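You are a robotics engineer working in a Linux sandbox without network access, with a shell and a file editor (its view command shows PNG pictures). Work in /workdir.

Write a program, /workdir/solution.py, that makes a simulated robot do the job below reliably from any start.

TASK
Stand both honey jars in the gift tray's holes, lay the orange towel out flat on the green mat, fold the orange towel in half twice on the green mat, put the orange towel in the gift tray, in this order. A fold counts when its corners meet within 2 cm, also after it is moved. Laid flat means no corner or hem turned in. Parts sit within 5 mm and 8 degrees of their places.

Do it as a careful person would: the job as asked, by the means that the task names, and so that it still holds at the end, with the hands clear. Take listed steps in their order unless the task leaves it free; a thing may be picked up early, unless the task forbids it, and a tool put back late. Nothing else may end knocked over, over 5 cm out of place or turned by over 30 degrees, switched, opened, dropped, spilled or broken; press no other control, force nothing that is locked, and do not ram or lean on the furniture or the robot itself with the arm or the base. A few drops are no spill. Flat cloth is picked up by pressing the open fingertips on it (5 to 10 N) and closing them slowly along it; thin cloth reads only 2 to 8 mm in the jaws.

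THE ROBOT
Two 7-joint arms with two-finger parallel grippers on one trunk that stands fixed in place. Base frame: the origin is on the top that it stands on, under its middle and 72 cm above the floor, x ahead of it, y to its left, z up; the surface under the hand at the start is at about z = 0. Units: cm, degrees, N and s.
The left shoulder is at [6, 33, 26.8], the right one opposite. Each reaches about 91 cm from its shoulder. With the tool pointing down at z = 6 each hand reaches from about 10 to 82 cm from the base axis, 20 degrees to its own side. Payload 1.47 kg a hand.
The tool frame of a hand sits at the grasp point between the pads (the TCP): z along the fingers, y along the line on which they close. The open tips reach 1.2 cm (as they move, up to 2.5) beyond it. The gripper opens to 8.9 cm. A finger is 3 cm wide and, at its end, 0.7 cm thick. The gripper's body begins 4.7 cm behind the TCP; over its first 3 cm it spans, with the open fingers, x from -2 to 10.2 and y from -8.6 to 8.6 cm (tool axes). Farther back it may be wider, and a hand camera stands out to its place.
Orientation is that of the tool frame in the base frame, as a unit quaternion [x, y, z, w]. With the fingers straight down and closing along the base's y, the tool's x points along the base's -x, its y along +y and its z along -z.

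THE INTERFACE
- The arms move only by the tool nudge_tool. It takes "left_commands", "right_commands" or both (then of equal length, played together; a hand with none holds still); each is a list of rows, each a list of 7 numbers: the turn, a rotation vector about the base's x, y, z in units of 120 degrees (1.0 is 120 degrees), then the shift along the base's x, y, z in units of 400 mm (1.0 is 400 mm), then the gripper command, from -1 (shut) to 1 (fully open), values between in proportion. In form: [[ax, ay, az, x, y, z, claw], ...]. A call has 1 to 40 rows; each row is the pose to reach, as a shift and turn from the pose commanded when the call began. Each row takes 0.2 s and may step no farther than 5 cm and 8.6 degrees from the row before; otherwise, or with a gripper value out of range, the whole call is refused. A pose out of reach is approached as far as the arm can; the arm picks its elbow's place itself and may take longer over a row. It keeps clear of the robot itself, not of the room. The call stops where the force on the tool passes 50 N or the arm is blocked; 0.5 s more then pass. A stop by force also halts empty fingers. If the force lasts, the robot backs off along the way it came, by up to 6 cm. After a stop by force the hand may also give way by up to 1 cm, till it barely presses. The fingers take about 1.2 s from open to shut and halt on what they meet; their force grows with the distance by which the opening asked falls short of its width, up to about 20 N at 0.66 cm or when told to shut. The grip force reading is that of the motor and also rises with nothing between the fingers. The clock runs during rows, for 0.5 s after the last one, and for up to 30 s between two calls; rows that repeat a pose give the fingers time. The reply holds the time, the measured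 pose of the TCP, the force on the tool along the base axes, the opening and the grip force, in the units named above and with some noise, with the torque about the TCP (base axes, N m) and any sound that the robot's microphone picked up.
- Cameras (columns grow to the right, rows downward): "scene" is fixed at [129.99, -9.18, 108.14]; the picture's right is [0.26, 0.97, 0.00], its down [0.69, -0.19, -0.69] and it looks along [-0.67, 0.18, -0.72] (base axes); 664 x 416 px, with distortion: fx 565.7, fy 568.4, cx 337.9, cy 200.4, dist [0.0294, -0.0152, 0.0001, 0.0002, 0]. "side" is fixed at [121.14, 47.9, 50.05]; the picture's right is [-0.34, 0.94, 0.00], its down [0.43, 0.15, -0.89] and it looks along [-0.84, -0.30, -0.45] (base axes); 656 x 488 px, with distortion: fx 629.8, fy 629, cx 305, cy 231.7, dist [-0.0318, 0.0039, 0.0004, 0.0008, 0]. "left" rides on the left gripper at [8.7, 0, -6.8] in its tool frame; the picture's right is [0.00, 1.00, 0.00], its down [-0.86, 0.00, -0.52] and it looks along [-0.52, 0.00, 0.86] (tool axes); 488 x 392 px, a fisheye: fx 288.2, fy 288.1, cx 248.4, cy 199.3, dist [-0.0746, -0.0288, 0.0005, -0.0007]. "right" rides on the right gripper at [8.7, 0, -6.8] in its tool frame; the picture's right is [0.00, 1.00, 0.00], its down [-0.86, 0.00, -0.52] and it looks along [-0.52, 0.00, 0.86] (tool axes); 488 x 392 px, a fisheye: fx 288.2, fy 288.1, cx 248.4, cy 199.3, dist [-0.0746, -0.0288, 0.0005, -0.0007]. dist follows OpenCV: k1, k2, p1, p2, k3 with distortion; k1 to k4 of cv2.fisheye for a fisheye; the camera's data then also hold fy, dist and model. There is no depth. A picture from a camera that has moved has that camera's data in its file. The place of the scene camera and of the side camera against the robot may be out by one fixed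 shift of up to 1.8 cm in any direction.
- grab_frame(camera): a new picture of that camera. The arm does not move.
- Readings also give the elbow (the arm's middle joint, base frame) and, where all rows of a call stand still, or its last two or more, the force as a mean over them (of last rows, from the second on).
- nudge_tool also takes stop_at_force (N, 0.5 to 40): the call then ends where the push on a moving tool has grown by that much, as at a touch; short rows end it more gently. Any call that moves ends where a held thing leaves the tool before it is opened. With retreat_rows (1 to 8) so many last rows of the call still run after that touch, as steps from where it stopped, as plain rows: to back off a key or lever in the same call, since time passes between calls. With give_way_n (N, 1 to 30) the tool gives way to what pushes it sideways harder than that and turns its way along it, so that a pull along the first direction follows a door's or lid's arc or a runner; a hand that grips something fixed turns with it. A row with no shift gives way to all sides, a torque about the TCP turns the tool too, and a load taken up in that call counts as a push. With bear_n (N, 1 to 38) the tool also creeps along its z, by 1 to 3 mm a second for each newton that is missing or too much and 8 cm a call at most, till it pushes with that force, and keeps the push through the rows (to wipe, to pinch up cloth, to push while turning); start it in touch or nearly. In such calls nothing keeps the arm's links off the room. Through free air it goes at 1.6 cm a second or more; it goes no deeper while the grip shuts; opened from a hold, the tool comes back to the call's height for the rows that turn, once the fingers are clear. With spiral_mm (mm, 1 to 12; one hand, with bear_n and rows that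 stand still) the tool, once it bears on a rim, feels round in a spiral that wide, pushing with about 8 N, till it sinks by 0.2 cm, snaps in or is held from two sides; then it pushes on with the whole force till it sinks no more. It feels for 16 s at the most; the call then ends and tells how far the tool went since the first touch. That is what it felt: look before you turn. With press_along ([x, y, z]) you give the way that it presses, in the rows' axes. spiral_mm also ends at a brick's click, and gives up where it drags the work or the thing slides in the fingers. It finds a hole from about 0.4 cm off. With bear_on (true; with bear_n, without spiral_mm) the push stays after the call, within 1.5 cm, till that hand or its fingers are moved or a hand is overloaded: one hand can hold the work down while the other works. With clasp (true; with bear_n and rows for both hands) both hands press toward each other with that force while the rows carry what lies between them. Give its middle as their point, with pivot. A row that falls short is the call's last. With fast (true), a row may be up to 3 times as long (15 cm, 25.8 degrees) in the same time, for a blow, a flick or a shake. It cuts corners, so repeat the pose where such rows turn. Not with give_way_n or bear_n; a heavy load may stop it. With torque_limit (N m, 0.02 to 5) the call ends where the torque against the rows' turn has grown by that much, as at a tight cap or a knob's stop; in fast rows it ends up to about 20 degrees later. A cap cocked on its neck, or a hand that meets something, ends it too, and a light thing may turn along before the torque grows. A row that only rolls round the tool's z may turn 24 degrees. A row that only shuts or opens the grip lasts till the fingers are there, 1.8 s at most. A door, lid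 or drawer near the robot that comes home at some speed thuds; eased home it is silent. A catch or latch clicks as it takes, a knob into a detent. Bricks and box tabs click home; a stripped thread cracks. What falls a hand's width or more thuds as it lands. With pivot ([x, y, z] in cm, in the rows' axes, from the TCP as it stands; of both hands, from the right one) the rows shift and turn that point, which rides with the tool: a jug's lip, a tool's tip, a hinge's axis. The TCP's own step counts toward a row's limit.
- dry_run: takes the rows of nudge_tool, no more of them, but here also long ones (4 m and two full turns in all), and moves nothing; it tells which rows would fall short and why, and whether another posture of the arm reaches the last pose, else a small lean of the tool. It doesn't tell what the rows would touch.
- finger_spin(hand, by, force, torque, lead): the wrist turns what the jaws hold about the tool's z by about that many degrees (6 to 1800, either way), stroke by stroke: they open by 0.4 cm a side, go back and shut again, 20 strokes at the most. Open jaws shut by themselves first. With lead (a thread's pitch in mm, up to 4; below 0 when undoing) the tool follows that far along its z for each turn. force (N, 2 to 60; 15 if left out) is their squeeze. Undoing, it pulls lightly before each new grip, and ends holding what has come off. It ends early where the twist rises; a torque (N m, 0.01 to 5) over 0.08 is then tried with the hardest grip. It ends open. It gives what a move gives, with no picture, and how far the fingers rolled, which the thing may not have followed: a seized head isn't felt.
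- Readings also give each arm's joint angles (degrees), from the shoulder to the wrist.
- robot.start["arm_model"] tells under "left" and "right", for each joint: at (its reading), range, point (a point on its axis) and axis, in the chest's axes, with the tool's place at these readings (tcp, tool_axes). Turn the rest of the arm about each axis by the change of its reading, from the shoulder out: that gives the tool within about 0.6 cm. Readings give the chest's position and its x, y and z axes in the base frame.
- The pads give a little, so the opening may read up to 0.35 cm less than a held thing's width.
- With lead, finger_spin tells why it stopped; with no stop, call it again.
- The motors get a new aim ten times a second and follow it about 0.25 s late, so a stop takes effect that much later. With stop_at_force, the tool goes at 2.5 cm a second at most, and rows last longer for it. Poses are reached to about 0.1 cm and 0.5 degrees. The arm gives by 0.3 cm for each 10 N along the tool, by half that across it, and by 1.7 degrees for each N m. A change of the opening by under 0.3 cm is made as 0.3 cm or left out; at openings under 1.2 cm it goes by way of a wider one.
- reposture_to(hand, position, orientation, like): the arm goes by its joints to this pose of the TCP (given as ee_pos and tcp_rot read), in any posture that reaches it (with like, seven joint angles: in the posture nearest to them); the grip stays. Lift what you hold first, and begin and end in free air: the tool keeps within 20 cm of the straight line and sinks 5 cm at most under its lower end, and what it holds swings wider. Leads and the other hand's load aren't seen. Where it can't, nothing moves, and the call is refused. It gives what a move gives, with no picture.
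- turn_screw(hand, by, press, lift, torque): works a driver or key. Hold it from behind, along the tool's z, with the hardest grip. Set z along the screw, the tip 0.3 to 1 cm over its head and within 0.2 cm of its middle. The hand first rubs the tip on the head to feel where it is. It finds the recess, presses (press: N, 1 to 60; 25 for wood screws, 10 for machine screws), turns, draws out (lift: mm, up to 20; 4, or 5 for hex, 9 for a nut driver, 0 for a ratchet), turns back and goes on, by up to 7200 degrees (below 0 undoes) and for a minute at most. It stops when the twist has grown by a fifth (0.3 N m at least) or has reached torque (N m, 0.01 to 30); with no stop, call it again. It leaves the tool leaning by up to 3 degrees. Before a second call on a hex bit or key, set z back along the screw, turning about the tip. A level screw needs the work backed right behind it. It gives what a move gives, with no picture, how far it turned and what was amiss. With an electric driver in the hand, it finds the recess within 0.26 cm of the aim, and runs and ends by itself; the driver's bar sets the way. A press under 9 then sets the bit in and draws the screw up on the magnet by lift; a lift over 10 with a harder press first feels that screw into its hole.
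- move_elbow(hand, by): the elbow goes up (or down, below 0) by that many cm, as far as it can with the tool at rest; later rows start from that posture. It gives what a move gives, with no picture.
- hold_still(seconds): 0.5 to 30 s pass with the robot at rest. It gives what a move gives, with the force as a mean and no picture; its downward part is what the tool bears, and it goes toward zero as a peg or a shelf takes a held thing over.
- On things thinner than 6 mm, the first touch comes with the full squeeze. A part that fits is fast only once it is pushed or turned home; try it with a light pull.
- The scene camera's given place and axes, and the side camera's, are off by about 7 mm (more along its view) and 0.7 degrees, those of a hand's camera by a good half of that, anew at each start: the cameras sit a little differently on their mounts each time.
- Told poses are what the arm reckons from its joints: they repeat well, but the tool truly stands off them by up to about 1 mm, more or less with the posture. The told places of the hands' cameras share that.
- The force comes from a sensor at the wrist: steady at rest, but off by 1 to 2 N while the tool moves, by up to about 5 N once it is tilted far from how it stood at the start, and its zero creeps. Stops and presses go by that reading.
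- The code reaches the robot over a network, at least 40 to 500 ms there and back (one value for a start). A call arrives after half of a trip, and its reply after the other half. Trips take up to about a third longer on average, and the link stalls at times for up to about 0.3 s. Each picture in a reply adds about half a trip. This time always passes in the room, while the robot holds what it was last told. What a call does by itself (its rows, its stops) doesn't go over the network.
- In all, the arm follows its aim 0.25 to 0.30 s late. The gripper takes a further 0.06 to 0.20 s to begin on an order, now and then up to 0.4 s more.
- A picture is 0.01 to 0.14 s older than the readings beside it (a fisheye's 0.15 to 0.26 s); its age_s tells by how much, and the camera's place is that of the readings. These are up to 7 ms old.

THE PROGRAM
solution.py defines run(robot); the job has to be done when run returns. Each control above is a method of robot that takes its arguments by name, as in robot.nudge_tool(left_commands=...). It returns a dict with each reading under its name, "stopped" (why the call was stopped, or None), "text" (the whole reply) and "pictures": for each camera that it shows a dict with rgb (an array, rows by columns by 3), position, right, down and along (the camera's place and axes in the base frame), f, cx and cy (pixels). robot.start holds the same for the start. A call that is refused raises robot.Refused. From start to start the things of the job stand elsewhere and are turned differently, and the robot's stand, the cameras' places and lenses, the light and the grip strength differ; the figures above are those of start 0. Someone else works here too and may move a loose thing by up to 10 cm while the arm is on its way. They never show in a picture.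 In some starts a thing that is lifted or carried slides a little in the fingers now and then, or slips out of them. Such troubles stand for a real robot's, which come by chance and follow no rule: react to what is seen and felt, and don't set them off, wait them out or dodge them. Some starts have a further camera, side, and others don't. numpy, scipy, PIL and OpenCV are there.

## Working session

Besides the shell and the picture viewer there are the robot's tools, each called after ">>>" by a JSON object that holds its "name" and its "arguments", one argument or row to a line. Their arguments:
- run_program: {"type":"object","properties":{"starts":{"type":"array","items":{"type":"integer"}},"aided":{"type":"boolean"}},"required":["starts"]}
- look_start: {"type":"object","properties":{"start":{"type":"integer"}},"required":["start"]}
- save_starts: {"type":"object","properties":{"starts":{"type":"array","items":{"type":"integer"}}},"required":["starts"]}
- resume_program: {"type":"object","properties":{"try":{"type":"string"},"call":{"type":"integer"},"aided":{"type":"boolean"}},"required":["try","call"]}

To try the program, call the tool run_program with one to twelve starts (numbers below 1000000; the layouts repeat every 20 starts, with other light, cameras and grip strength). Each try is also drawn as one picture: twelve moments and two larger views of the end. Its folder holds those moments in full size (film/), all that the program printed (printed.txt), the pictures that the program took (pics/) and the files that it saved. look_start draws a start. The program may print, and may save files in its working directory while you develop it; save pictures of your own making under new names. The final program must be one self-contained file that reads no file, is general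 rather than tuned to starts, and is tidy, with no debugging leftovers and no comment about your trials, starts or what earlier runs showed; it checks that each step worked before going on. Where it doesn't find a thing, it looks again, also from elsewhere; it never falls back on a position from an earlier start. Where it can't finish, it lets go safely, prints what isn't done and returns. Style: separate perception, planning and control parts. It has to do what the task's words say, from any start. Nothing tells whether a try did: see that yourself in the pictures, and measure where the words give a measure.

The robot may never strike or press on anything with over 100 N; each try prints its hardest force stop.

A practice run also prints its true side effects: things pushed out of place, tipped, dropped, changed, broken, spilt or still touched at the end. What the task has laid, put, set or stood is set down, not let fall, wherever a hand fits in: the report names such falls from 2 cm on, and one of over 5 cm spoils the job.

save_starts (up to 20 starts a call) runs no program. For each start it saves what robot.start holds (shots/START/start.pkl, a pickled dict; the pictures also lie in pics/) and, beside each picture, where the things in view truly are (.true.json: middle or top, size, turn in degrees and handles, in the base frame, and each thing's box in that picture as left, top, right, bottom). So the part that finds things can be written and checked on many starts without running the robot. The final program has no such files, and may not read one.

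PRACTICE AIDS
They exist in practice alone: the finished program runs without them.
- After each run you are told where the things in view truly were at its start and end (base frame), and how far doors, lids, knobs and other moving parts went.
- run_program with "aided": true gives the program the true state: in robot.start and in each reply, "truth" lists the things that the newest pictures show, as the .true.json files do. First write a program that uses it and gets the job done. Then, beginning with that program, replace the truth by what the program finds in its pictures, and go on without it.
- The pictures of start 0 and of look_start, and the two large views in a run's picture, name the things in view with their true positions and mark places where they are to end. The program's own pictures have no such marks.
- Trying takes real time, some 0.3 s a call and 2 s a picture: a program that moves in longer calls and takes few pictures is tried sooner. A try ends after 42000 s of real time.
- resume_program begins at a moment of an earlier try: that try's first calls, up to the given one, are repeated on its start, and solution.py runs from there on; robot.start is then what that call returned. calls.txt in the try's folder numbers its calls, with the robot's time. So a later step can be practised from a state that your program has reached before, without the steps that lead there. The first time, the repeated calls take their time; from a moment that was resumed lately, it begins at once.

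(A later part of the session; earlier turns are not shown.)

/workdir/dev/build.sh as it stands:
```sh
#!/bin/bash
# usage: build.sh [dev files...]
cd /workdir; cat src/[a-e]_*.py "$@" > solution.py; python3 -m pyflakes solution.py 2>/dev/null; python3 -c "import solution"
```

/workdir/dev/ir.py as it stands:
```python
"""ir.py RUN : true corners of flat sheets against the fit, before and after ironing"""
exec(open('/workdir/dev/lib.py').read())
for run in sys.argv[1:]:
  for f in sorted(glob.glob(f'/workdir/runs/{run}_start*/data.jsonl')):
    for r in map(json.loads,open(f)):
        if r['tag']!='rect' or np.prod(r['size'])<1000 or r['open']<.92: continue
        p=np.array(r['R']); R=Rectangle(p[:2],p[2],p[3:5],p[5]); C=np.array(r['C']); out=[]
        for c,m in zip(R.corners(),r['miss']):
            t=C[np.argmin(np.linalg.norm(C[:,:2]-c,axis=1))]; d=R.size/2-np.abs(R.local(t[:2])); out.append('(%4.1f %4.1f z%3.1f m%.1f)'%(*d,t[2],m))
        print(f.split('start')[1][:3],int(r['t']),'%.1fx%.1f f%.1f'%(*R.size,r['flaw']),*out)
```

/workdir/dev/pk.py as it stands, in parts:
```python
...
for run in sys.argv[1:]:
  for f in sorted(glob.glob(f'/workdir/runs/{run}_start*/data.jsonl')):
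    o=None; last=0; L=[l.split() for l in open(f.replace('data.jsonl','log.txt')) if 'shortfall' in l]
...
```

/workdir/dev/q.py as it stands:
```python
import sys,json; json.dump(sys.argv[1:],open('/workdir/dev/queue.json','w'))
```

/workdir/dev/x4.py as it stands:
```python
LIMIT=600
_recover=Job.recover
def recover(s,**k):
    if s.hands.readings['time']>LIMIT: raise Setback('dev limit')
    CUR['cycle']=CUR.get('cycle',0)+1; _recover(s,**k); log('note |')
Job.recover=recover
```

```bash
cd /workdir && cat > dev/lay.py <<'EOF'
"""lay.py RUN... : corners at the end of the lay (relative to brink / lane) and what came of it"""
import sys,glob,json,numpy as np
np.set_printoptions(precision=1,suppress=True,linewidth=200)
for run in sys.argv[1:]:
  for f in sorted(glob.glob(f'/workdir/runs/{run}_start*/data.jsonl')):
    R=[json.loads(l) for l in open(f)]
    for i,r in enumerate(R):
        L,Rt=(np.array(r['tips'][h]) for h in ('left','right'))
        if r['tag']=='carry' and r['C'] and L[2]<1.5 and Rt[2]<1.5 and L[0]>46 and abs(L[0]-Rt[0])<1 and L[1]-Rt[1]>30:
            o=(L+Rt)/2*[1,1,0]-[2.5,0,0]; C=np.array(r['C'])-o; k=np.argsort(C[:,0]); k=[*sorted(k[:2],key=lambda j:C[j,1]),*sorted(k[2:],key=lambda j:C[j,1])]
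            n=[q for q in R[i+1:i+3] if q['tag']=='rect']; P=np.array(R[i-1]['C'])-np.mean(list(R[i-1]['tips'].values()),0)*[1,1,0]
            print(run,f.split('start')[1][:3],int(r['t']),'x%.0f S%.0f'%(o[0],L[1]-Rt[1]),'hang',*[str(P[j]).replace(' ',',') for j in k[:2]],'end',*[str(C[j]).replace(' ',',') for j in k],'->',*['o%.2f near%.0f'%(q['open'],np.sort(np.array(q['C'])[:,0])[:2].mean()-o[0]) for q in n] or ['FELL'])
EOF
python3 dev/lay.py 102 114 115 | sed -E 's/,+/,/g;s/\[,/[/g'
```

```text
102 120 285 x65 S36 hang [-2.,-22.1,9.9] [-3.,20.1,9.2] end [-23.,-21.5,0.1] [-21.4,21.,0.1] [3.7,-18.1,2.4] [1.2,17.7,0.1] -> o0.83 near-22 o1.00 near-40
102 120 742 x65 S35 hang [-8.5,-15.7,8.7] [-0.4,22.4,16.2] end [-24.1,-16.1,0.1] [-7.8,18.9,0.1] [2.5,-17.8,0.9] [-0.2,17.5,0.9] -> o0.69 near-16 o0.92 near-35
102 121 242 x60 S40 hang [-5.5,-20.6,6.4] [-6.1,21.,6.5] end [-25.4,-23.2,0.1] [-26.6,19.3,0.1] [2.7,-20.5,-0.1] [2.3,18.9,0.7] -> o0.92 near-25 o0.99 near-36
102 121 763 x60 S37 hang [-2.8,-19.4,27.2] [-3.2,12.4,8.3] end [-3.2,-15.9,0.3] [-23.6,10.2,0.1] [8.6,-19.9,1.9] [2.2,19.5,0.2] -> o0.44 near-11
102 122 431 x65 S41 hang [-4.5,-14.8,7.7] [-0.1,25.,21.7] end [-23.9,-13.7,0.4] [-10.,26.1,0.1] [3.2,-20.3,1.6] [-0.6,15.8,0.4] -> o0.09 near-2
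102 122 581 x65 S38 hang [-6.3,-19.6,5.9] [2.4,20.8,6.8] end [-25.,-19.2,1.8] [-20.1,22.,0.1] [2.9,-19.8,-0.2] [4.5,17.6,0.5] -> o0.81 near-22 o0.98 near-39
102 123 408 x65 S37 hang [-5.8,-19.5,5.6] [-1.5,22.8,8.5] end [-25.8,-20.1,0.1] [-24.2,21.9,0.1] [2.5,-19.1,0.1] [4.6,16.7,0.2] -> o0.85 near-24 o0.99 near-40
102 125 504 x65 S34 hang [-6.8,-20.7,7.8] [-7.1,13.9,7.6] end [-24.,-23.4,1.3] [-24.2,18.2,2.7] [2.6,-17.8,-0.1] [4.5,16.,0.4] -> o0.86 near-24 o0.98 near-38
102 127 280 x45 S38 hang [-3.3,-14.6,5.4] [-6.4,16.5,15.6] end [-24.5,-16.,0.1] [-17.,17.7,0.6] [2.7,-19.5,-0.1] [6.3,17.9,2.3] -> o0.69 near-20 o0.90 near-33
102 127 444 x45 S38 hang [1.5,-18.7,2.4] [-4.1,21.7,7.7] end [-22.7,-20.1,1.2] [-20.8,21.7,1.2] [5.1,-19.1,0.7] [2.5,18.6,-0.2] -> o0.81 near-21 o0.99 near-32
102 127 672 x45 S36 hang [-0.4,-21.2,9.4] [-4.4,18.,5.8] end [-20.9,-23.8,0.1] [-20.9,18.3,0.1] [4.7,-17.9,0.7] [2.8,16.4,0.1] -> o0.78 near-20 o0.99 near-32
102 128 295 x60 S36 hang [-2.9,-18.1,2.3] [-6.1,23.3,8.5] end [-28.1,-17.5,0.2] [-24.1,25.4,0.1] [0.5,-18.3,0.5] [2.5,18.7,0.4] -> o0.88 near-26 o0.99 near-37
102 128 696 x60 S38 hang [-4.8,-21.,5.6] [-0.8,19.,3.8] end [-25.8,-19.4,0.1] [-22.4,20.6,1.9] [2.8,-19.3,0.1] [4.9,19.9,0.9] -> o0.87 near-23 o0.98 near-35
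102 129 564 x55 S37 hang [-9.3,-19.,7.3] [-10.2,12.2,11.2] end [-24.2,-22.6,0.6] [-21.5,8.3,1.3] [2.7,-18.9,0.1] [1.8,16.9,0.7] -> o0.79 near-23 o0.89 near-35
102 129 725 x55 S38 hang [-1.9,-17.7,6.8] [-2.7,23.1,9.2] end [-25.,-16.7,2.,] [-24.3,23.6,0.5] [1.1,-19.3,-0.6] [2.4,17.9,0.3] -> o0.85 near-25 o0.98 near-36
102 131 282 x60 S36 hang [-2.4,-20.6,5.9] [-0.7,18.3,6.8] end [-25.4,-21.1,0.5] [-22.4,22.1,0.1] [2.7,-18.9,0.2] [1.7,18.,0.6] -> o0.86 near-24 o0.98 near-37
102 131 787 x60 S35 hang [-4.,-20.9,7.8] [-5.3,20.6,7.2] end [-22.8,-22.3,0.1] [-24.9,19.9,1.,] [2.6,-17.6,0.6] [2.6,19.1,-0.3] -> o0.86 near-24 o1.00 near-36
102 132 396 x65 S34 hang [-5.5,-20.,5.6] [-2.7,-0.1,12.2] end [-25.3,-21.8,0.9] [-18.1,-1.2,0.4] [2.8,-17.6,0.1] [0.9,15.7,0.7] -> o0.74 near-22
102 132 531 x65 S35 hang [1.,-18.1,3.7] [-7.1,20.1,9.4] end [-22.8,-18.3,2.,] [-21.2,21.6,1.9] [4.5,-17.5,1.2] [2.6,17.8,0.,] -> o0.83 near-22 o0.98 near-38
102 134 259 x60 S34 hang [-2.5,-18.8,6.9] [-5.,21.9,8.5] end [-24.7,-20.8,0.6] [-23.4,21.4,0.1] [2.3,-17.3,0.9] [2.5,17.,0.4] -> o0.87 near-24 o0.99 near-37
102 136 265 x45 S40 hang [-5.6,-21.1,5.7] [-1.3,21.3,7.1] end [-23.7,-21.9,0.1] [-19.7,20.9,0.1] [2.6,-20.7,0.1] [2.3,19.1,0.5] -> o0.81 near-21 o0.99 near-33
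102 136 460 x45 S40 hang [-4.2,-12.6,27.,] [-9.5,9.6,10.2] end [-0.1,-11.2,1.5] [-18.,12.4,0.9] [2.,-21.,0.] [2.,20.1,2.2] -> FELL
102 136 649 x45 S37 hang [-2.9,-20.9,7.2] [-2.9,20.6,9.9] end [-16.8,-22.3,0.1] [-22.,18.2,0.7] [2.8,-19.3,0.2] [0.9,19.,-0.6] -> o0.73 near-18 o0.88 near-32
114 140 332 x65 S40 hang [-4.6,-21.3,5.8] [-4.4,21.1,6.7] end [-25.1,-23.4,0.1] [-26.5,19.2,0.1] [2.8,-20.8,0.1] [3.,20.3,0.6] -> o0.90 near-25 o0.99 near-40
114 141 272 x60 S38 hang [-8.1,-19.3,5.9] [-2.9,23.,7.9] end [-25.2,-21.7,0.1] [-25.1,21.1,0.1] [2.4,-19.8,0.2] [2.9,17.9,0.3] -> o0.89 near-25 o0.99 near-36
114 141 760 x60 S39 hang [1.6,-6.7,15.6] [-3.3,9.2,19.5] end [-14.8,-4.9,0.1] [-9.5,9.8,0.1] [2.4,-19.5,0.7] [-4.1,21.4,0.2] -> FELL
114 143 263 x65 S36 hang [-2.2,-20.1,6.6] [-1.7,21.5,5.6] end [-25.5,-21.3,0.1] [-24.3,21.6,0.1] [2.6,-18.7,0.,] [4.9,16.8,0.3] -> o0.88 near-25 o0.98 near-40
114 144 342 x65 S34 hang [3.2,-22.2,7.,] [-0.,18.9,2.8] end [-19.8,-23.4,0.9] [-24.1,19.2,0.1] [3.1,-17.2,2.4] [5.4,17.9,0.2] -> o0.77 near-21 o0.99 near-39
114 146 252 x65 S35 hang [-3.7,-20.1,5.3] [-8.3,21.,7.5] end [-25.,-20.,0.1] [-24.4,23.1,0.7] [3.2,-18.,0.9] [2.8,18.3,0.4] -> o0.86 near-24 o1.00 near-40
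114 146 797 x65 S35 hang [1.7,-19.6,3.3] [-5.,21.2,6.,] end [-23.7,-22.9,0.1] [-25.5,19.8,0.4] [2.2,-16.9,0.6] [3.1,18.,-0.5] -> o0.90 near-24 o0.98 near-40
114 147 294 x45 S40 hang [-1.6,-13.3,13.4] [4.,1.9,16.7] end [-14.4,-12.3,0.1] [-3.4,2.3,0.1] [1.6,-22.5,0.3] [1.6,19.4,2.,] -> FELL
114 147 675 x45 S36 hang [-1.7,-19.6,7.8] [0.9,18.3,11.8] end [-21.1,-21.2,0.1] [-17.3,18.,0.1] [2.3,-19.,-1.,] [3.3,17.8,0.4] -> o0.75 near-19 o0.98 near-32
114 149 283 x55 S40 hang [-3.,-20.9,5.4] [-0.3,21.1,6.6] end [-25.5,-23.5,0.1] [-25.9,19.7,0.1] [2.4,-20.5,0.2] [2.3,19.,0.8] -> o0.92 near-25 o1.00 near-36
114 150 335 x60 S38 hang [-5.2,-19.,5.6] [-7.4,20.7,9.,] end [-25.1,-21.4,0.6] [-25.3,20.8,0.1] [2.5,-19.8,0.,] [3.,18.2,0.2] -> o0.89 near-25 o0.98 near-36
114 151 309 x60 S36 hang [-4.2,-19.7,5.6] [-5.2,22.3,8.8] end [-25.4,-20.7,0.7] [-23.9,21.7,0.1] [2.8,-18.8,-0.1] [2.7,18.,0.4] -> o0.87 near-24 o0.99 near-37
114 154 269 x60 S40 hang [-8.1,-20.6,5.8] [-2.9,20.9,6.6] end [-25.1,-23.2,0.3] [-26.8,19.3,0.1] [2.6,-20.4,0.,] [2.8,20.2,0.9] -> o0.90 near-25 o0.99 near-36
114 157 277 x45 S35 hang [-3.7,-19.1,7.,] [-0.1,-18.3,31.7] end [-21.8,-18.4,0.1] [2.6,-18.3,0.1] [6.1,-5.5,-11.,] [4.1,17.7,2.2] -> FELL
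114 157 516 x45 S35 hang [-0.1,-22.1,10.3] [2.6,17.1,4.9] end [-17.5,-22.8,0.1] [-16.7,17.3,0.1] [4.6,-17.,-0.6] [2.3,15.8,0.6] -> o0.68 near-17 o0.90 near-31
114 158 317 x60 S34 hang [-2.6,-19.6,3.8] [-11.7,18.,9.1] end [-23.4,-21.8,0.3] [-24.2,21.2,0.2] [4.,-18.5,0.,] [1.5,17.2,1.8] -> o0.84 near-23 o1.00 near-37
115 157 280 x45 S36 hang [-4.1,-19.9,7.4] [4.3,-5.6,21.8] end [-22.6,-18.3,0.1] [-4.7,-6.7,0.1] [2.5,-18.4,0.,] [4.1,17.8,2.2] -> FELL
```

```bash
cd /workdir && grep "take_long_hem" runs/102_start136/log.txt runs/114_start157/log.txt | cut -c1-90; grep -n " 25[89]\.[0-9] s" runs/102_start136/calls.txt; grep -n " 5\(09\|10\)\.[0-9] s" runs/114_start157/calls.txt
```

```text
runs/102_start136/log.txt: 258.3   take_long_hem 39.87
runs/102_start136/log.txt: 453.3   take_long_hem 40.15
runs/102_start136/log.txt: 642.2   take_long_hem 37.25
runs/114_start157/log.txt: 271.0   take_long_hem 35.47
runs/114_start157/log.txt: 509.4   take_long_hem 34.85
96:96 258.3 s nudge_tool
173:173 509.4 s nudge_tool
```

```bash
cd /workdir && python3 dev/q.py "restore('102_start136');H.aim['left'][6]=H.aim['right'][6]=0.;J.take_long_hem=lambda:39.87;J.pack(J.fold_twice(J.spread()))"
```

```text
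(no output)
```

>>> {"name": "resume_program", "arguments": {
  "try": "102_start136",
  "call": 96,
  "aided": true
}}

```text
start 136: the program ran to its end; ended at 630 s after 132 calls; force stops 0; side effects: none; picture: runs/116_start136/film.png
truly, at the start (base frame, cm): little honey jar middle [20.8, 20.2, 3.8], turned 124.0 degrees; little honey jar middle [23.8, 37.1, 3.8], turned 96.0 degrees; orange towel middle [29.5, -17.0, 2.1], its own corners [[18.7, -26.2, 0.6], [20.3, -17.8, 0.1], [41.4, -11.7, 0.7], [25.2, -21.2, 5.6]], 20% lying open; green mat top [20.0, 15.5, 0.0], turned 90.0 degrees; gift tray top [27.5, 53.0, 0.5], turned 90.0 degrees; gift tray middle [24.0, 53.0, 1.8], turned 90.0 degrees
truly, at the end (base frame, cm): little honey jar middle [9.8, 60.1, 4.3], turned -114.0 degrees; little honey jar middle [9.8, 46.1, 4.3], turned 157.0 degrees; orange towel middle [27.6, 53.0, 0.9], its own corners [[17.1, 46.1, 0.6], [17.4, 45.9, 1.8], [17.1, 45.4, 1.8], [16.9, 45.5, 0.9]], 26% lying open; green mat top [20.0, 15.5, 0.0], turned 90.0 degrees; gift tray top [27.5, 53.0, 0.5], turned 90.0 degrees; gift tray middle [24.0, 53.0, 1.8], turned 90.0 degrees
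```

```bash
cd /workdir && python3 dev/s.py 116; python3 dev/lay.py 116; python3 dev/ir.py 116; grep -E "stop|!!|rectangle" runs/116*/log.txt | cut -c1-330 | head -20
```

```text
136: [31.5x43.0 f0.4 o0.90@273] [31.4x43.1 f0.7 o0.99@304] iron [31.4x43.0 f0.6 o0.99@327] [31.3x43.4 f0.4 o1.00@348] [31.1x43.4 f0.4 o1.00@366] sq0.7 SPREAD w28/28 Rl Rr [21.5x31.6 f0.4 F1=0.5,1.1@420] <10.8,11.> <10.8,10.8> <15.9,15.9> [21.4x31.6 f0.4 F1=0.2,1.0@441] w44/60 <13.2,12.5> <13.3,12.9> Rl Rr [16.2x21.6 f0.2 F2=1.3@490] pr1.3 [21.6x16.2 f0.3 F2=1.3@542] sf(0.7,0.9) sf(0.2,0.6) [21.7x16.2 f0.3 F2=1.3@555] w56 ta1.3 [21.0x16.2 f0.5 F2=1.4@606] [21.3x16.3 f0.3 F2=1.4@606] sf(1.1,0.4) sf(0.3,-15.2) pr1.4 [21.2x16.1 f0.5 F2=1.4@629] [21.4x16.2 f0.3 F2=1.4@629] sf(0.7,0.5) sf(0.3,-15.3) PACK END@629 1.4 z1
116 136 267 x45 S40 hang [,-5.,,-21.9,,,6.5] [-2.6,20.7,,6.1] end [-24.8,-23.7,,,0.1] [-26.1,,19.1,,,0.1] [,,2.7,-20.7,,,0.,] [,2.2,19.1,,0.5] -> o0.90 near-25 o0.99 near-33
136 304 31.4x43.1 f0.7 ( 0.6 -0.2 z0.1 m0.5) ( 0.5 -0.2 z0.1 m0.4) ( 0.8  0.7 z1.1 m1.7) (-0.3  0.9 z0.1 m0.6)
136 327 31.4x43.0 f0.6 ( 0.6 -0.2 z0.1 m0.5) ( 0.5 -0.1 z0.1 m0.4) ( 0.3  0.2 z0.6 m1.5) (-0.2  0.8 z0.1 m0.6)
136 348 31.3x43.4 f0.4 ( 0.5 -0.2 z0.1 m0.4) ( 0.1  0.2 z0.1 m0.3) (-0.2  0.1 z0.6 m1.1) ( 0.1  0.5 z0.1 m0.3)
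136 366 31.1x43.4 f0.4 ( 0.4 -0.2 z0.1 m0.3) ( 0.1  0.2 z0.1 m0.5) (-0.3  0.2 z0.6 m0.9) ( 0.1  0.5 z0.1 m0.4)
 273.8   rectangle R([35.1  1. ] 0.3 [31.5 43. ] -2.0)
 304.4   rectangle R([27.4 14.5] -3.9 [31.4 43.1] -0.4)
 327.3   rectangle R([27.4 14.5] -3.5 [31.4 43. ] -0.8)
 348.1    rectangle R([27.3 14.3] -3.3 [31.3 43.4] -0.1)
 366.6    rectangle R([27.4 14.2] -3.8 [31.1 43.4] 0.7)
 420.6    rectangle R([28.6  7.9] -0.3 [21.5 31.6] 0.7)
 441.3    rectangle R([29.   7.9] 0.2 [21.4 31.7] 0.1)
 490.2    rectangle R([31.1  3.4] 0.2 [16.2 21.6] -0.0)
 542.3   rectangle R([30.2  7.6] 6.6 [21.6 16.2] -0.3)
 555.2   rectangle R([30.3  7.6] 6.6 [21.7 16.2] -0.1)
 606.0   rectangle R([27.9 53.4] -1.5 [21.  16.2] 1.2)
 606.0   rectangle R([28.1 53.4] -0.6 [21.3 16.3] -1.6)
 629.9   rectangle R([27.8 53.3] -0.7 [21.2 16.1] 1.3)
 629.9   rectangle R([27.9 53.3] 0.0 [21.4 16.2] -0.6)
```

```bash
cd /workdir; sed -i 's/^LIMIT=.*/LIMIT=1500/' dev/x4.py; dev/build.sh dev/trace.py dev/x4.py; rm -rf /tmp/src116; cp -r src /tmp/src116
```

```text
(no output)
```

>>> {"name": "run_program", "arguments": {
  "starts": [160,162,165,167,168,169,172,173,175,176,177,179],
  "aided": true
}}

```text
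start 160: the program ran to its end; ended at 644 s after 232 calls; force stops 0; side effects: none; picture: runs/117_start160/film.png
truly, at the start (base frame, cm): little honey jar middle [42.1, 20.3, 3.8], turned 66.0 degrees; little honey jar middle [42.7, 30.6, 3.8], turned 115.0 degrees; orange towel middle [49.5, -22.0, 2.1], its own corners [[38.7, -31.2, 0.6], [40.3, -22.8, 0.1], [61.4, -16.7, 0.7], [45.3, -26.1, 5.6]], 20% lying open; green mat top [40.0, 10.5, 0.0], turned 90.0 degrees; gift tray top [47.4, 48.0, 0.5], turned 90.0 degrees; gift tray middle [44.0, 48.0, 1.8], turned 90.0 degrees
truly, at the end (base frame, cm): little honey jar middle [29.9, 41.1, 4.3], turned 104.0 degrees; little honey jar middle [29.8, 55.0, 4.3], turned -154.0 degrees; orange towel middle [48.2, 48.1, 1.1], its own corners [[38.3, 40.5, 0.6], [37.9, 40.8, 1.3], [38.1, 40.2, 1.0], [38.1, 40.2, 0.8]], 25% lying open; green mat top [40.0, 10.5, 0.0], turned 90.0 degrees; gift tray top [47.5, 48.0, 0.5], turned 90.0 degrees; gift tray middle [44.0, 48.0, 1.8], turned 90.0 degrees

start 162: the program ran to its end; ended at 2076 s after 670 calls; force stops 0; side effects: none; picture: runs/117_start162/film.png
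truly, at the start (base frame, cm): little honey jar middle [45.1, 14.2, 3.8], turned 58.0 degrees; little honey jar middle [41.0, 26.5, 3.8], turned 93.0 degrees; orange towel middle [49.5, -27.0, 2.1], its own corners [[38.7, -36.2, 0.6], [40.2, -27.8, 0.1], [61.4, -21.7, 0.7], [45.2, -31.2, 5.6]], 20% lying open; green mat top [40.0, 5.5, 0.0], turned 90.0 degrees; gift tray top [47.5, 43.0, 0.5], turned 90.0 degrees; gift tray middle [44.0, 43.0, 1.8], turned 90.0 degrees
truly, at the end (base frame, cm): little honey jar middle [29.8, 36.0, 4.3], turned 97.0 degrees; little honey jar middle [29.9, 50.1, 4.3], turned 138.0 degrees; orange towel middle [47.9, 42.1, 0.9], its own corners [[38.2, 33.5, 1.1], [38.4, 33.4, 1.1], [38.5, 34.1, 1.9], [38.2, 34.0, 0.8]], 26% lying open; green mat top [40.0, 5.5, 0.0], turned 90.0 degrees; gift tray top [47.5, 43.0, 0.5], turned 90.0 degrees; gift tray middle [44.0, 43.0, 1.8], turned 90.0 degrees

start 165: the program ran to its end; ended at 744 s after 251 calls; force stops 0; side effects: none; picture: runs/117_start165/film.png
truly, at the start (base frame, cm): little honey jar middle [44.4, 11.8, 3.8], turned 92.0 degrees; little honey jar middle [42.7, 20.5, 3.8], turned 116.0 degrees; orange towel middle [49.5, -27.0, 2.1], its own corners [[38.7, -36.2, 0.6], [40.3, -27.8, 0.1], [61.4, -21.7, 0.7], [45.3, -31.1, 5.6]], 20% lying open; green mat top [40.0, 5.5, 0.0], turned 90.0 degrees; gift tray top [47.4, 43.0, 0.5], turned 90.0 degrees; gift tray middle [44.0, 43.0, 1.8], turned 90.0 degrees
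truly, at the end (base frame, cm): little honey jar middle [29.9, 50.1, 4.3], turned 172.0 degrees; little honey jar middle [29.7, 36.0, 4.3], turned 142.0 degrees; orange towel middle [47.8, 43.3, 0.9], its own corners [[37.1, 36.4, 0.6], [37.6, 35.5, 1.3], [37.8, 35.2, 1.0], [38.0, 35.3, 0.8]], 26% lying open; green mat top [40.0, 5.5, 0.0], turned 90.0 degrees; gift tray top [47.5, 43.0, 0.5], turned 90.0 degrees; gift tray middle [44.0, 43.0, 1.8], turned 90.0 degrees

start 167: the program ran to its end; ended at 1592 s after 578 calls; force stops 0; side effects: none; picture: runs/117_start167/film.png
truly, at the start (base frame, cm): little honey jar middle [20.7, 20.6, 3.8], turned 114.0 degrees; little honey jar middle [23.7, 31.7, 3.8], turned 69.0 degrees; orange towel middle [29.5, -17.0, 2.1], its own corners [[18.7, -26.2, 0.6], [20.3, -17.8, 0.1], [41.4, -11.7, 0.7], [25.2, -21.2, 5.6]], 20% lying open; green mat top [20.0, 15.5, 0.0], turned 90.0 degrees; gift tray top [27.5, 53.0, 0.5], turned 90.0 degrees; gift tray middle [24.0, 53.0, 1.8], turned 90.0 degrees
truly, at the end (base frame, cm): little honey jar middle [9.9, 60.1, 4.3], turned -124.0 degrees; little honey jar middle [9.8, 45.9, 4.3], turned 132.0 degrees; orange towel middle [27.1, 14.2, 0.2], its own corners [[13.4, 36.7, 0.1], [43.6, 34.3, 0.4], [40.9, -8.4, 0.9], [10.9, -4.2, 0.8]], 98% lying open; green mat top [20.0, 15.5, 0.0], turned 90.0 degrees; gift tray top [27.5, 53.0, 0.5], turned 90.0 degrees; gift tray middle [24.0, 53.0, 1.8], turned 90.0 degrees
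Not done, because dev limit: lay the towel flat, fold it twice and put it in the tray

start 168: the program ran to its end; ended at 631 s after 236 calls; force stops 0; side effects: none; picture: runs/117_start168/film.png
truly, at the start (base frame, cm): little honey jar middle [33.8, 18.6, 3.8], turned 128.0 degrees; little honey jar middle [35.5, 29.6, 3.8], turned 92.0 degrees; orange towel middle [44.5, -22.0, 2.1], its own corners [[33.7, -31.2, 0.6], [35.2, -22.8, 0.1], [56.4, -16.7, 0.7], [40.2, -26.2, 5.6]], 20% lying open; green mat top [35.0, 10.5, 0.0], turned 90.0 degrees; gift tray top [42.5, 48.0, 0.5], turned 90.0 degrees; gift tray middle [39.0, 48.0, 1.8], turned 90.0 degrees
truly, at the end (base frame, cm): little honey jar middle [24.9, 41.1, 4.3], turned 178.0 degrees; little honey jar middle [24.9, 55.1, 4.3], turned -167.0 degrees; orange towel middle [43.1, 48.7, 0.9], its own corners [[32.8, 41.6, 0.6], [32.2, 42.1, 1.1], [32.5, 41.3, 0.9], [32.6, 41.5, 0.8]], 26% lying open; green mat top [35.0, 10.5, 0.0], turned 90.0 degrees; gift tray top [42.5, 48.0, 0.5], turned 90.0 degrees; gift tray middle [39.0, 48.0, 1.8], turned 90.0 degrees

start 169: the program ran to its end; ended at 1546 s after 575 calls; force stops 0; side effects: none; picture: runs/117_start169/film.png
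truly, at the start (base frame, cm): little honey jar middle [31.9, 21.9, 3.8], turned 71.0 degrees; little honey jar middle [35.3, 31.6, 3.8], turned 54.0 degrees; orange towel middle [39.5, -17.0, 2.1], its own corners [[28.7, -26.2, 0.6], [30.3, -17.8, 0.1], [51.4, -11.7, 0.7], [35.2, -21.2, 5.6]], 20% lying open; green mat top [30.0, 15.5, 0.0], turned 90.0 degrees; gift tray top [37.5, 53.0, 0.5], turned 90.0 degrees; gift tray middle [34.0, 53.0, 1.8], turned 90.0 degrees
truly, at the end (base frame, cm): little honey jar middle [19.8, 61.6, 4.3], turned 156.0 degrees; little honey jar middle [19.1, 47.7, 4.3], turned 73.0 degrees; orange towel middle [32.2, 21.7, 0.2], its own corners [[16.2, 1.4, 0.4], [46.4, -0.2, 0.1], [48.6, 41.9, 0.1], [20.3, 37.7, 0.1]], 94% lying open; green mat top [30.0, 15.5, 0.0], turned 90.0 degrees; gift tray top [37.1, 53.8, 0.5], turned 88.0 degrees; gift tray middle [33.7, 54.0, 1.8], turned 88.0 degrees
Not done, because dev limit: lay the towel flat, fold it twice and put it in the tray

start 172: the program ran to its end; ended at 953 s after 322 calls; force stops 1, the hardest at 61 N; side effects: none; picture: runs/117_start172/film.png
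truly, at the start (base frame, cm): little honey jar middle [43.3, 15.0, 3.8], turned 74.0 degrees; little honey jar middle [38.2, 25.1, 3.8], turned 78.0 degrees; orange towel middle [49.5, -27.0, 2.1], its own corners [[38.7, -36.2, 0.6], [40.2, -27.8, 0.1], [61.4, -21.7, 0.7], [45.2, -31.2, 5.6]], 20% lying open; green mat top [40.0, 5.5, 0.0], turned 90.0 degrees; gift tray top [47.5, 43.0, 0.5], turned 90.0 degrees; gift tray middle [44.0, 43.0, 1.8], turned 90.0 degrees
truly, at the end (base frame, cm): little honey jar middle [29.9, 36.0, 4.3], turned 106.0 degrees; little honey jar middle [29.9, 50.0, 4.3], turned 127.0 degrees; orange towel middle [47.1, 43.1, 0.9], its own corners [[37.4, 34.6, 0.7], [37.8, 34.6, 0.9], [36.9, 35.5, 1.9], [37.6, 35.0, 0.6]], 26% lying open; green mat top [40.0, 5.5, 0.0], turned 90.0 degrees; gift tray top [47.5, 43.0, 0.5], turned 90.0 degrees; gift tray middle [44.0, 43.0, 1.8], turned 90.0 degrees

start 173: the program ran to its end; ended at 2014 s after 722 calls; force stops 0; side effects: none; picture: runs/117_start173/film.png
truly, at the start (base frame, cm): little honey jar middle [33.6, 19.1, 3.8], turned 96.0 degrees; little honey jar middle [36.3, 29.7, 3.8], turned 122.0 degrees; orange towel middle [44.5, -22.0, 2.1], its own corners [[33.7, -31.2, 0.6], [35.2, -22.8, 0.1], [56.4, -16.7, 0.7], [40.2, -26.2, 5.6]], 20% lying open; green mat top [35.0, 10.5, 0.0], turned 90.0 degrees; gift tray top [42.5, 48.0, 0.5], turned 90.0 degrees; gift tray middle [39.0, 48.0, 1.8], turned 90.0 degrees
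truly, at the end (base frame, cm): little honey jar middle [24.9, 41.1, 4.3], turned 146.0 degrees; little honey jar middle [25.0, 55.0, 4.3], turned 147.0 degrees; orange towel middle [42.9, 48.0, 1.0], its own corners [[32.9, 40.3, 0.8], [33.4, 40.2, 0.8], [32.7, 40.9, 1.9], [32.9, 40.8, 0.6]], 25% lying open; green mat top [35.0, 10.5, 0.0], turned 90.0 degrees; gift tray top [42.5, 48.0, 0.5], turned 90.0 degrees; gift tray middle [39.0, 48.0, 1.8], turned 90.0 degrees

start 175: the program ran to its end; ended at 1883 s after 661 calls; force stops 0; side effects: none; picture: runs/117_start175/film.png
truly, at the start (base frame, cm): little honey jar middle [41.4, 16.6, 3.8], turned 103.0 degrees; little honey jar middle [39.2, 25.0, 3.8], turned 66.0 degrees; orange towel middle [49.5, -27.0, 2.1], its own corners [[38.7, -36.2, 0.6], [40.2, -27.8, 0.1], [61.4, -21.7, 0.7], [45.2, -31.2, 5.6]], 20% lying open; green mat top [40.0, 5.5, 0.0], turned 90.0 degrees; gift tray top [47.5, 43.0, 0.5], turned 90.0 degrees; gift tray middle [44.0, 43.0, 1.8], turned 90.0 degrees
truly, at the end (base frame, cm): little honey jar middle [29.8, 36.1, 4.3], turned 136.0 degrees; little honey jar middle [30.0, 50.1, 4.3], turned 145.0 degrees; orange towel middle [47.8, 42.7, 1.1], its own corners [[37.7, 34.5, 0.7], [38.6, 33.9, 0.7], [39.0, 34.1, 1.6], [37.6, 35.1, 0.6]], 25% lying open; green mat top [40.0, 5.5, 0.0], turned 90.0 degrees; gift tray top [47.5, 43.0, 0.5], turned 90.0 degrees; gift tray middle [44.0, 43.0, 1.8], turned 90.0 degrees

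start 176: the program ran to its end; ended at 811 s after 284 calls; force stops 0; side effects: none; picture: runs/117_start176/film.png
truly, at the start (base frame, cm): little honey jar middle [20.8, 20.2, 3.8], turned 124.0 degrees; little honey jar middle [23.8, 37.1, 3.8], turned 96.0 degrees; orange towel middle [29.5, -17.0, 2.1], its own corners [[18.7, -26.2, 0.6], [20.3, -17.8, 0.1], [41.4, -11.7, 0.7], [25.2, -21.2, 5.6]], 20% lying open; green mat top [20.0, 15.5, 0.0], turned 90.0 degrees; gift tray top [27.5, 53.0, 0.5], turned 90.0 degrees; gift tray middle [24.0, 53.0, 1.8], turned 90.0 degrees
truly, at the end (base frame, cm): little honey jar middle [9.9, 60.0, 4.3], turned -108.0 degrees; little honey jar middle [9.9, 45.8, 4.3], turned 156.0 degrees; orange towel middle [27.7, 53.3, 0.9], its own corners [[17.6, 45.9, 0.6], [17.6, 45.8, 1.4], [17.7, 45.1, 1.3], [18.0, 45.4, 0.6]], 26% lying open; green mat top [20.0, 15.5, 0.0], turned 90.0 degrees; gift tray top [27.5, 53.0, 0.5], turned 90.0 degrees; gift tray middle [24.0, 53.0, 1.8], turned 90.0 degrees

start 177: the program ran to its end; ended at 609 s after 222 calls; force stops 0; side effects: none; picture: runs/117_start177/film.png
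truly, at the start (base frame, cm): little honey jar middle [18.4, 22.1, 3.8], turned 60.0 degrees; little honey jar middle [24.8, 31.5, 3.8], turned 77.0 degrees; orange towel middle [29.5, -17.0, 2.1], its own corners [[18.7, -26.2, 0.6], [20.3, -17.8, 0.1], [41.4, -11.7, 0.7], [25.2, -21.2, 5.6]], 20% lying open; green mat top [20.0, 15.5, 0.0], turned 90.0 degrees; gift tray top [27.5, 53.0, 0.5], turned 90.0 degrees; gift tray middle [24.0, 53.0, 1.8], turned 90.0 degrees
truly, at the end (base frame, cm): little honey jar middle [9.9, 60.0, 4.3], turned -177.0 degrees; little honey jar middle [9.8, 45.9, 4.3], turned 155.0 degrees; orange towel middle [27.8, 53.4, 0.9], its own corners [[17.2, 46.0, 0.6], [18.0, 46.2, 2.3], [17.7, 45.3, 1.2], [17.6, 45.4, 0.8]], 26% lying open; green mat top [20.0, 15.5, 0.0], turned 90.0 degrees; gift tray top [27.5, 53.0, 0.5], turned 90.0 degrees; gift tray middle [24.0, 53.0, 1.8], turned 90.0 degrees

start 179: the program ran to its end; ended at 1999 s after 720 calls; force stops 0; side effects: none; picture: runs/117_start179/film.png
truly, at the start (base frame, cm): little honey jar middle [30.3, 20.6, 3.8], turned 126.0 degrees; little honey jar middle [28.6, 34.8, 3.8], turned 96.0 degrees; orange towel middle [39.5, -17.0, 2.1], its own corners [[28.7, -26.2, 0.6], [30.3, -17.8, 0.1], [51.4, -11.7, 0.7], [35.2, -21.2, 5.6]], 20% lying open; green mat top [30.0, 15.5, 0.0], turned 90.0 degrees; gift tray top [37.5, 53.0, 0.5], turned 90.0 degrees; gift tray middle [34.0, 53.0, 1.8], turned 90.0 degrees
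truly, at the end (base frame, cm): little honey jar middle [19.9, 60.0, 4.3], turned -144.0 degrees; little honey jar middle [19.8, 46.0, 4.3], turned 135.0 degrees; orange towel middle [37.9, 53.0, 1.1], its own corners [[28.1, 45.4, 1.2], [27.8, 45.8, 0.6], [27.1, 45.4, 0.6], [28.3, 45.2, 1.1]], 25% lying open; green mat top [30.0, 15.5, 0.0], turned 90.0 degrees; gift tray top [37.5, 53.0, 0.5], turned 90.0 degrees; gift tray middle [34.0, 53.0, 1.8], turned 90.0 degrees
```

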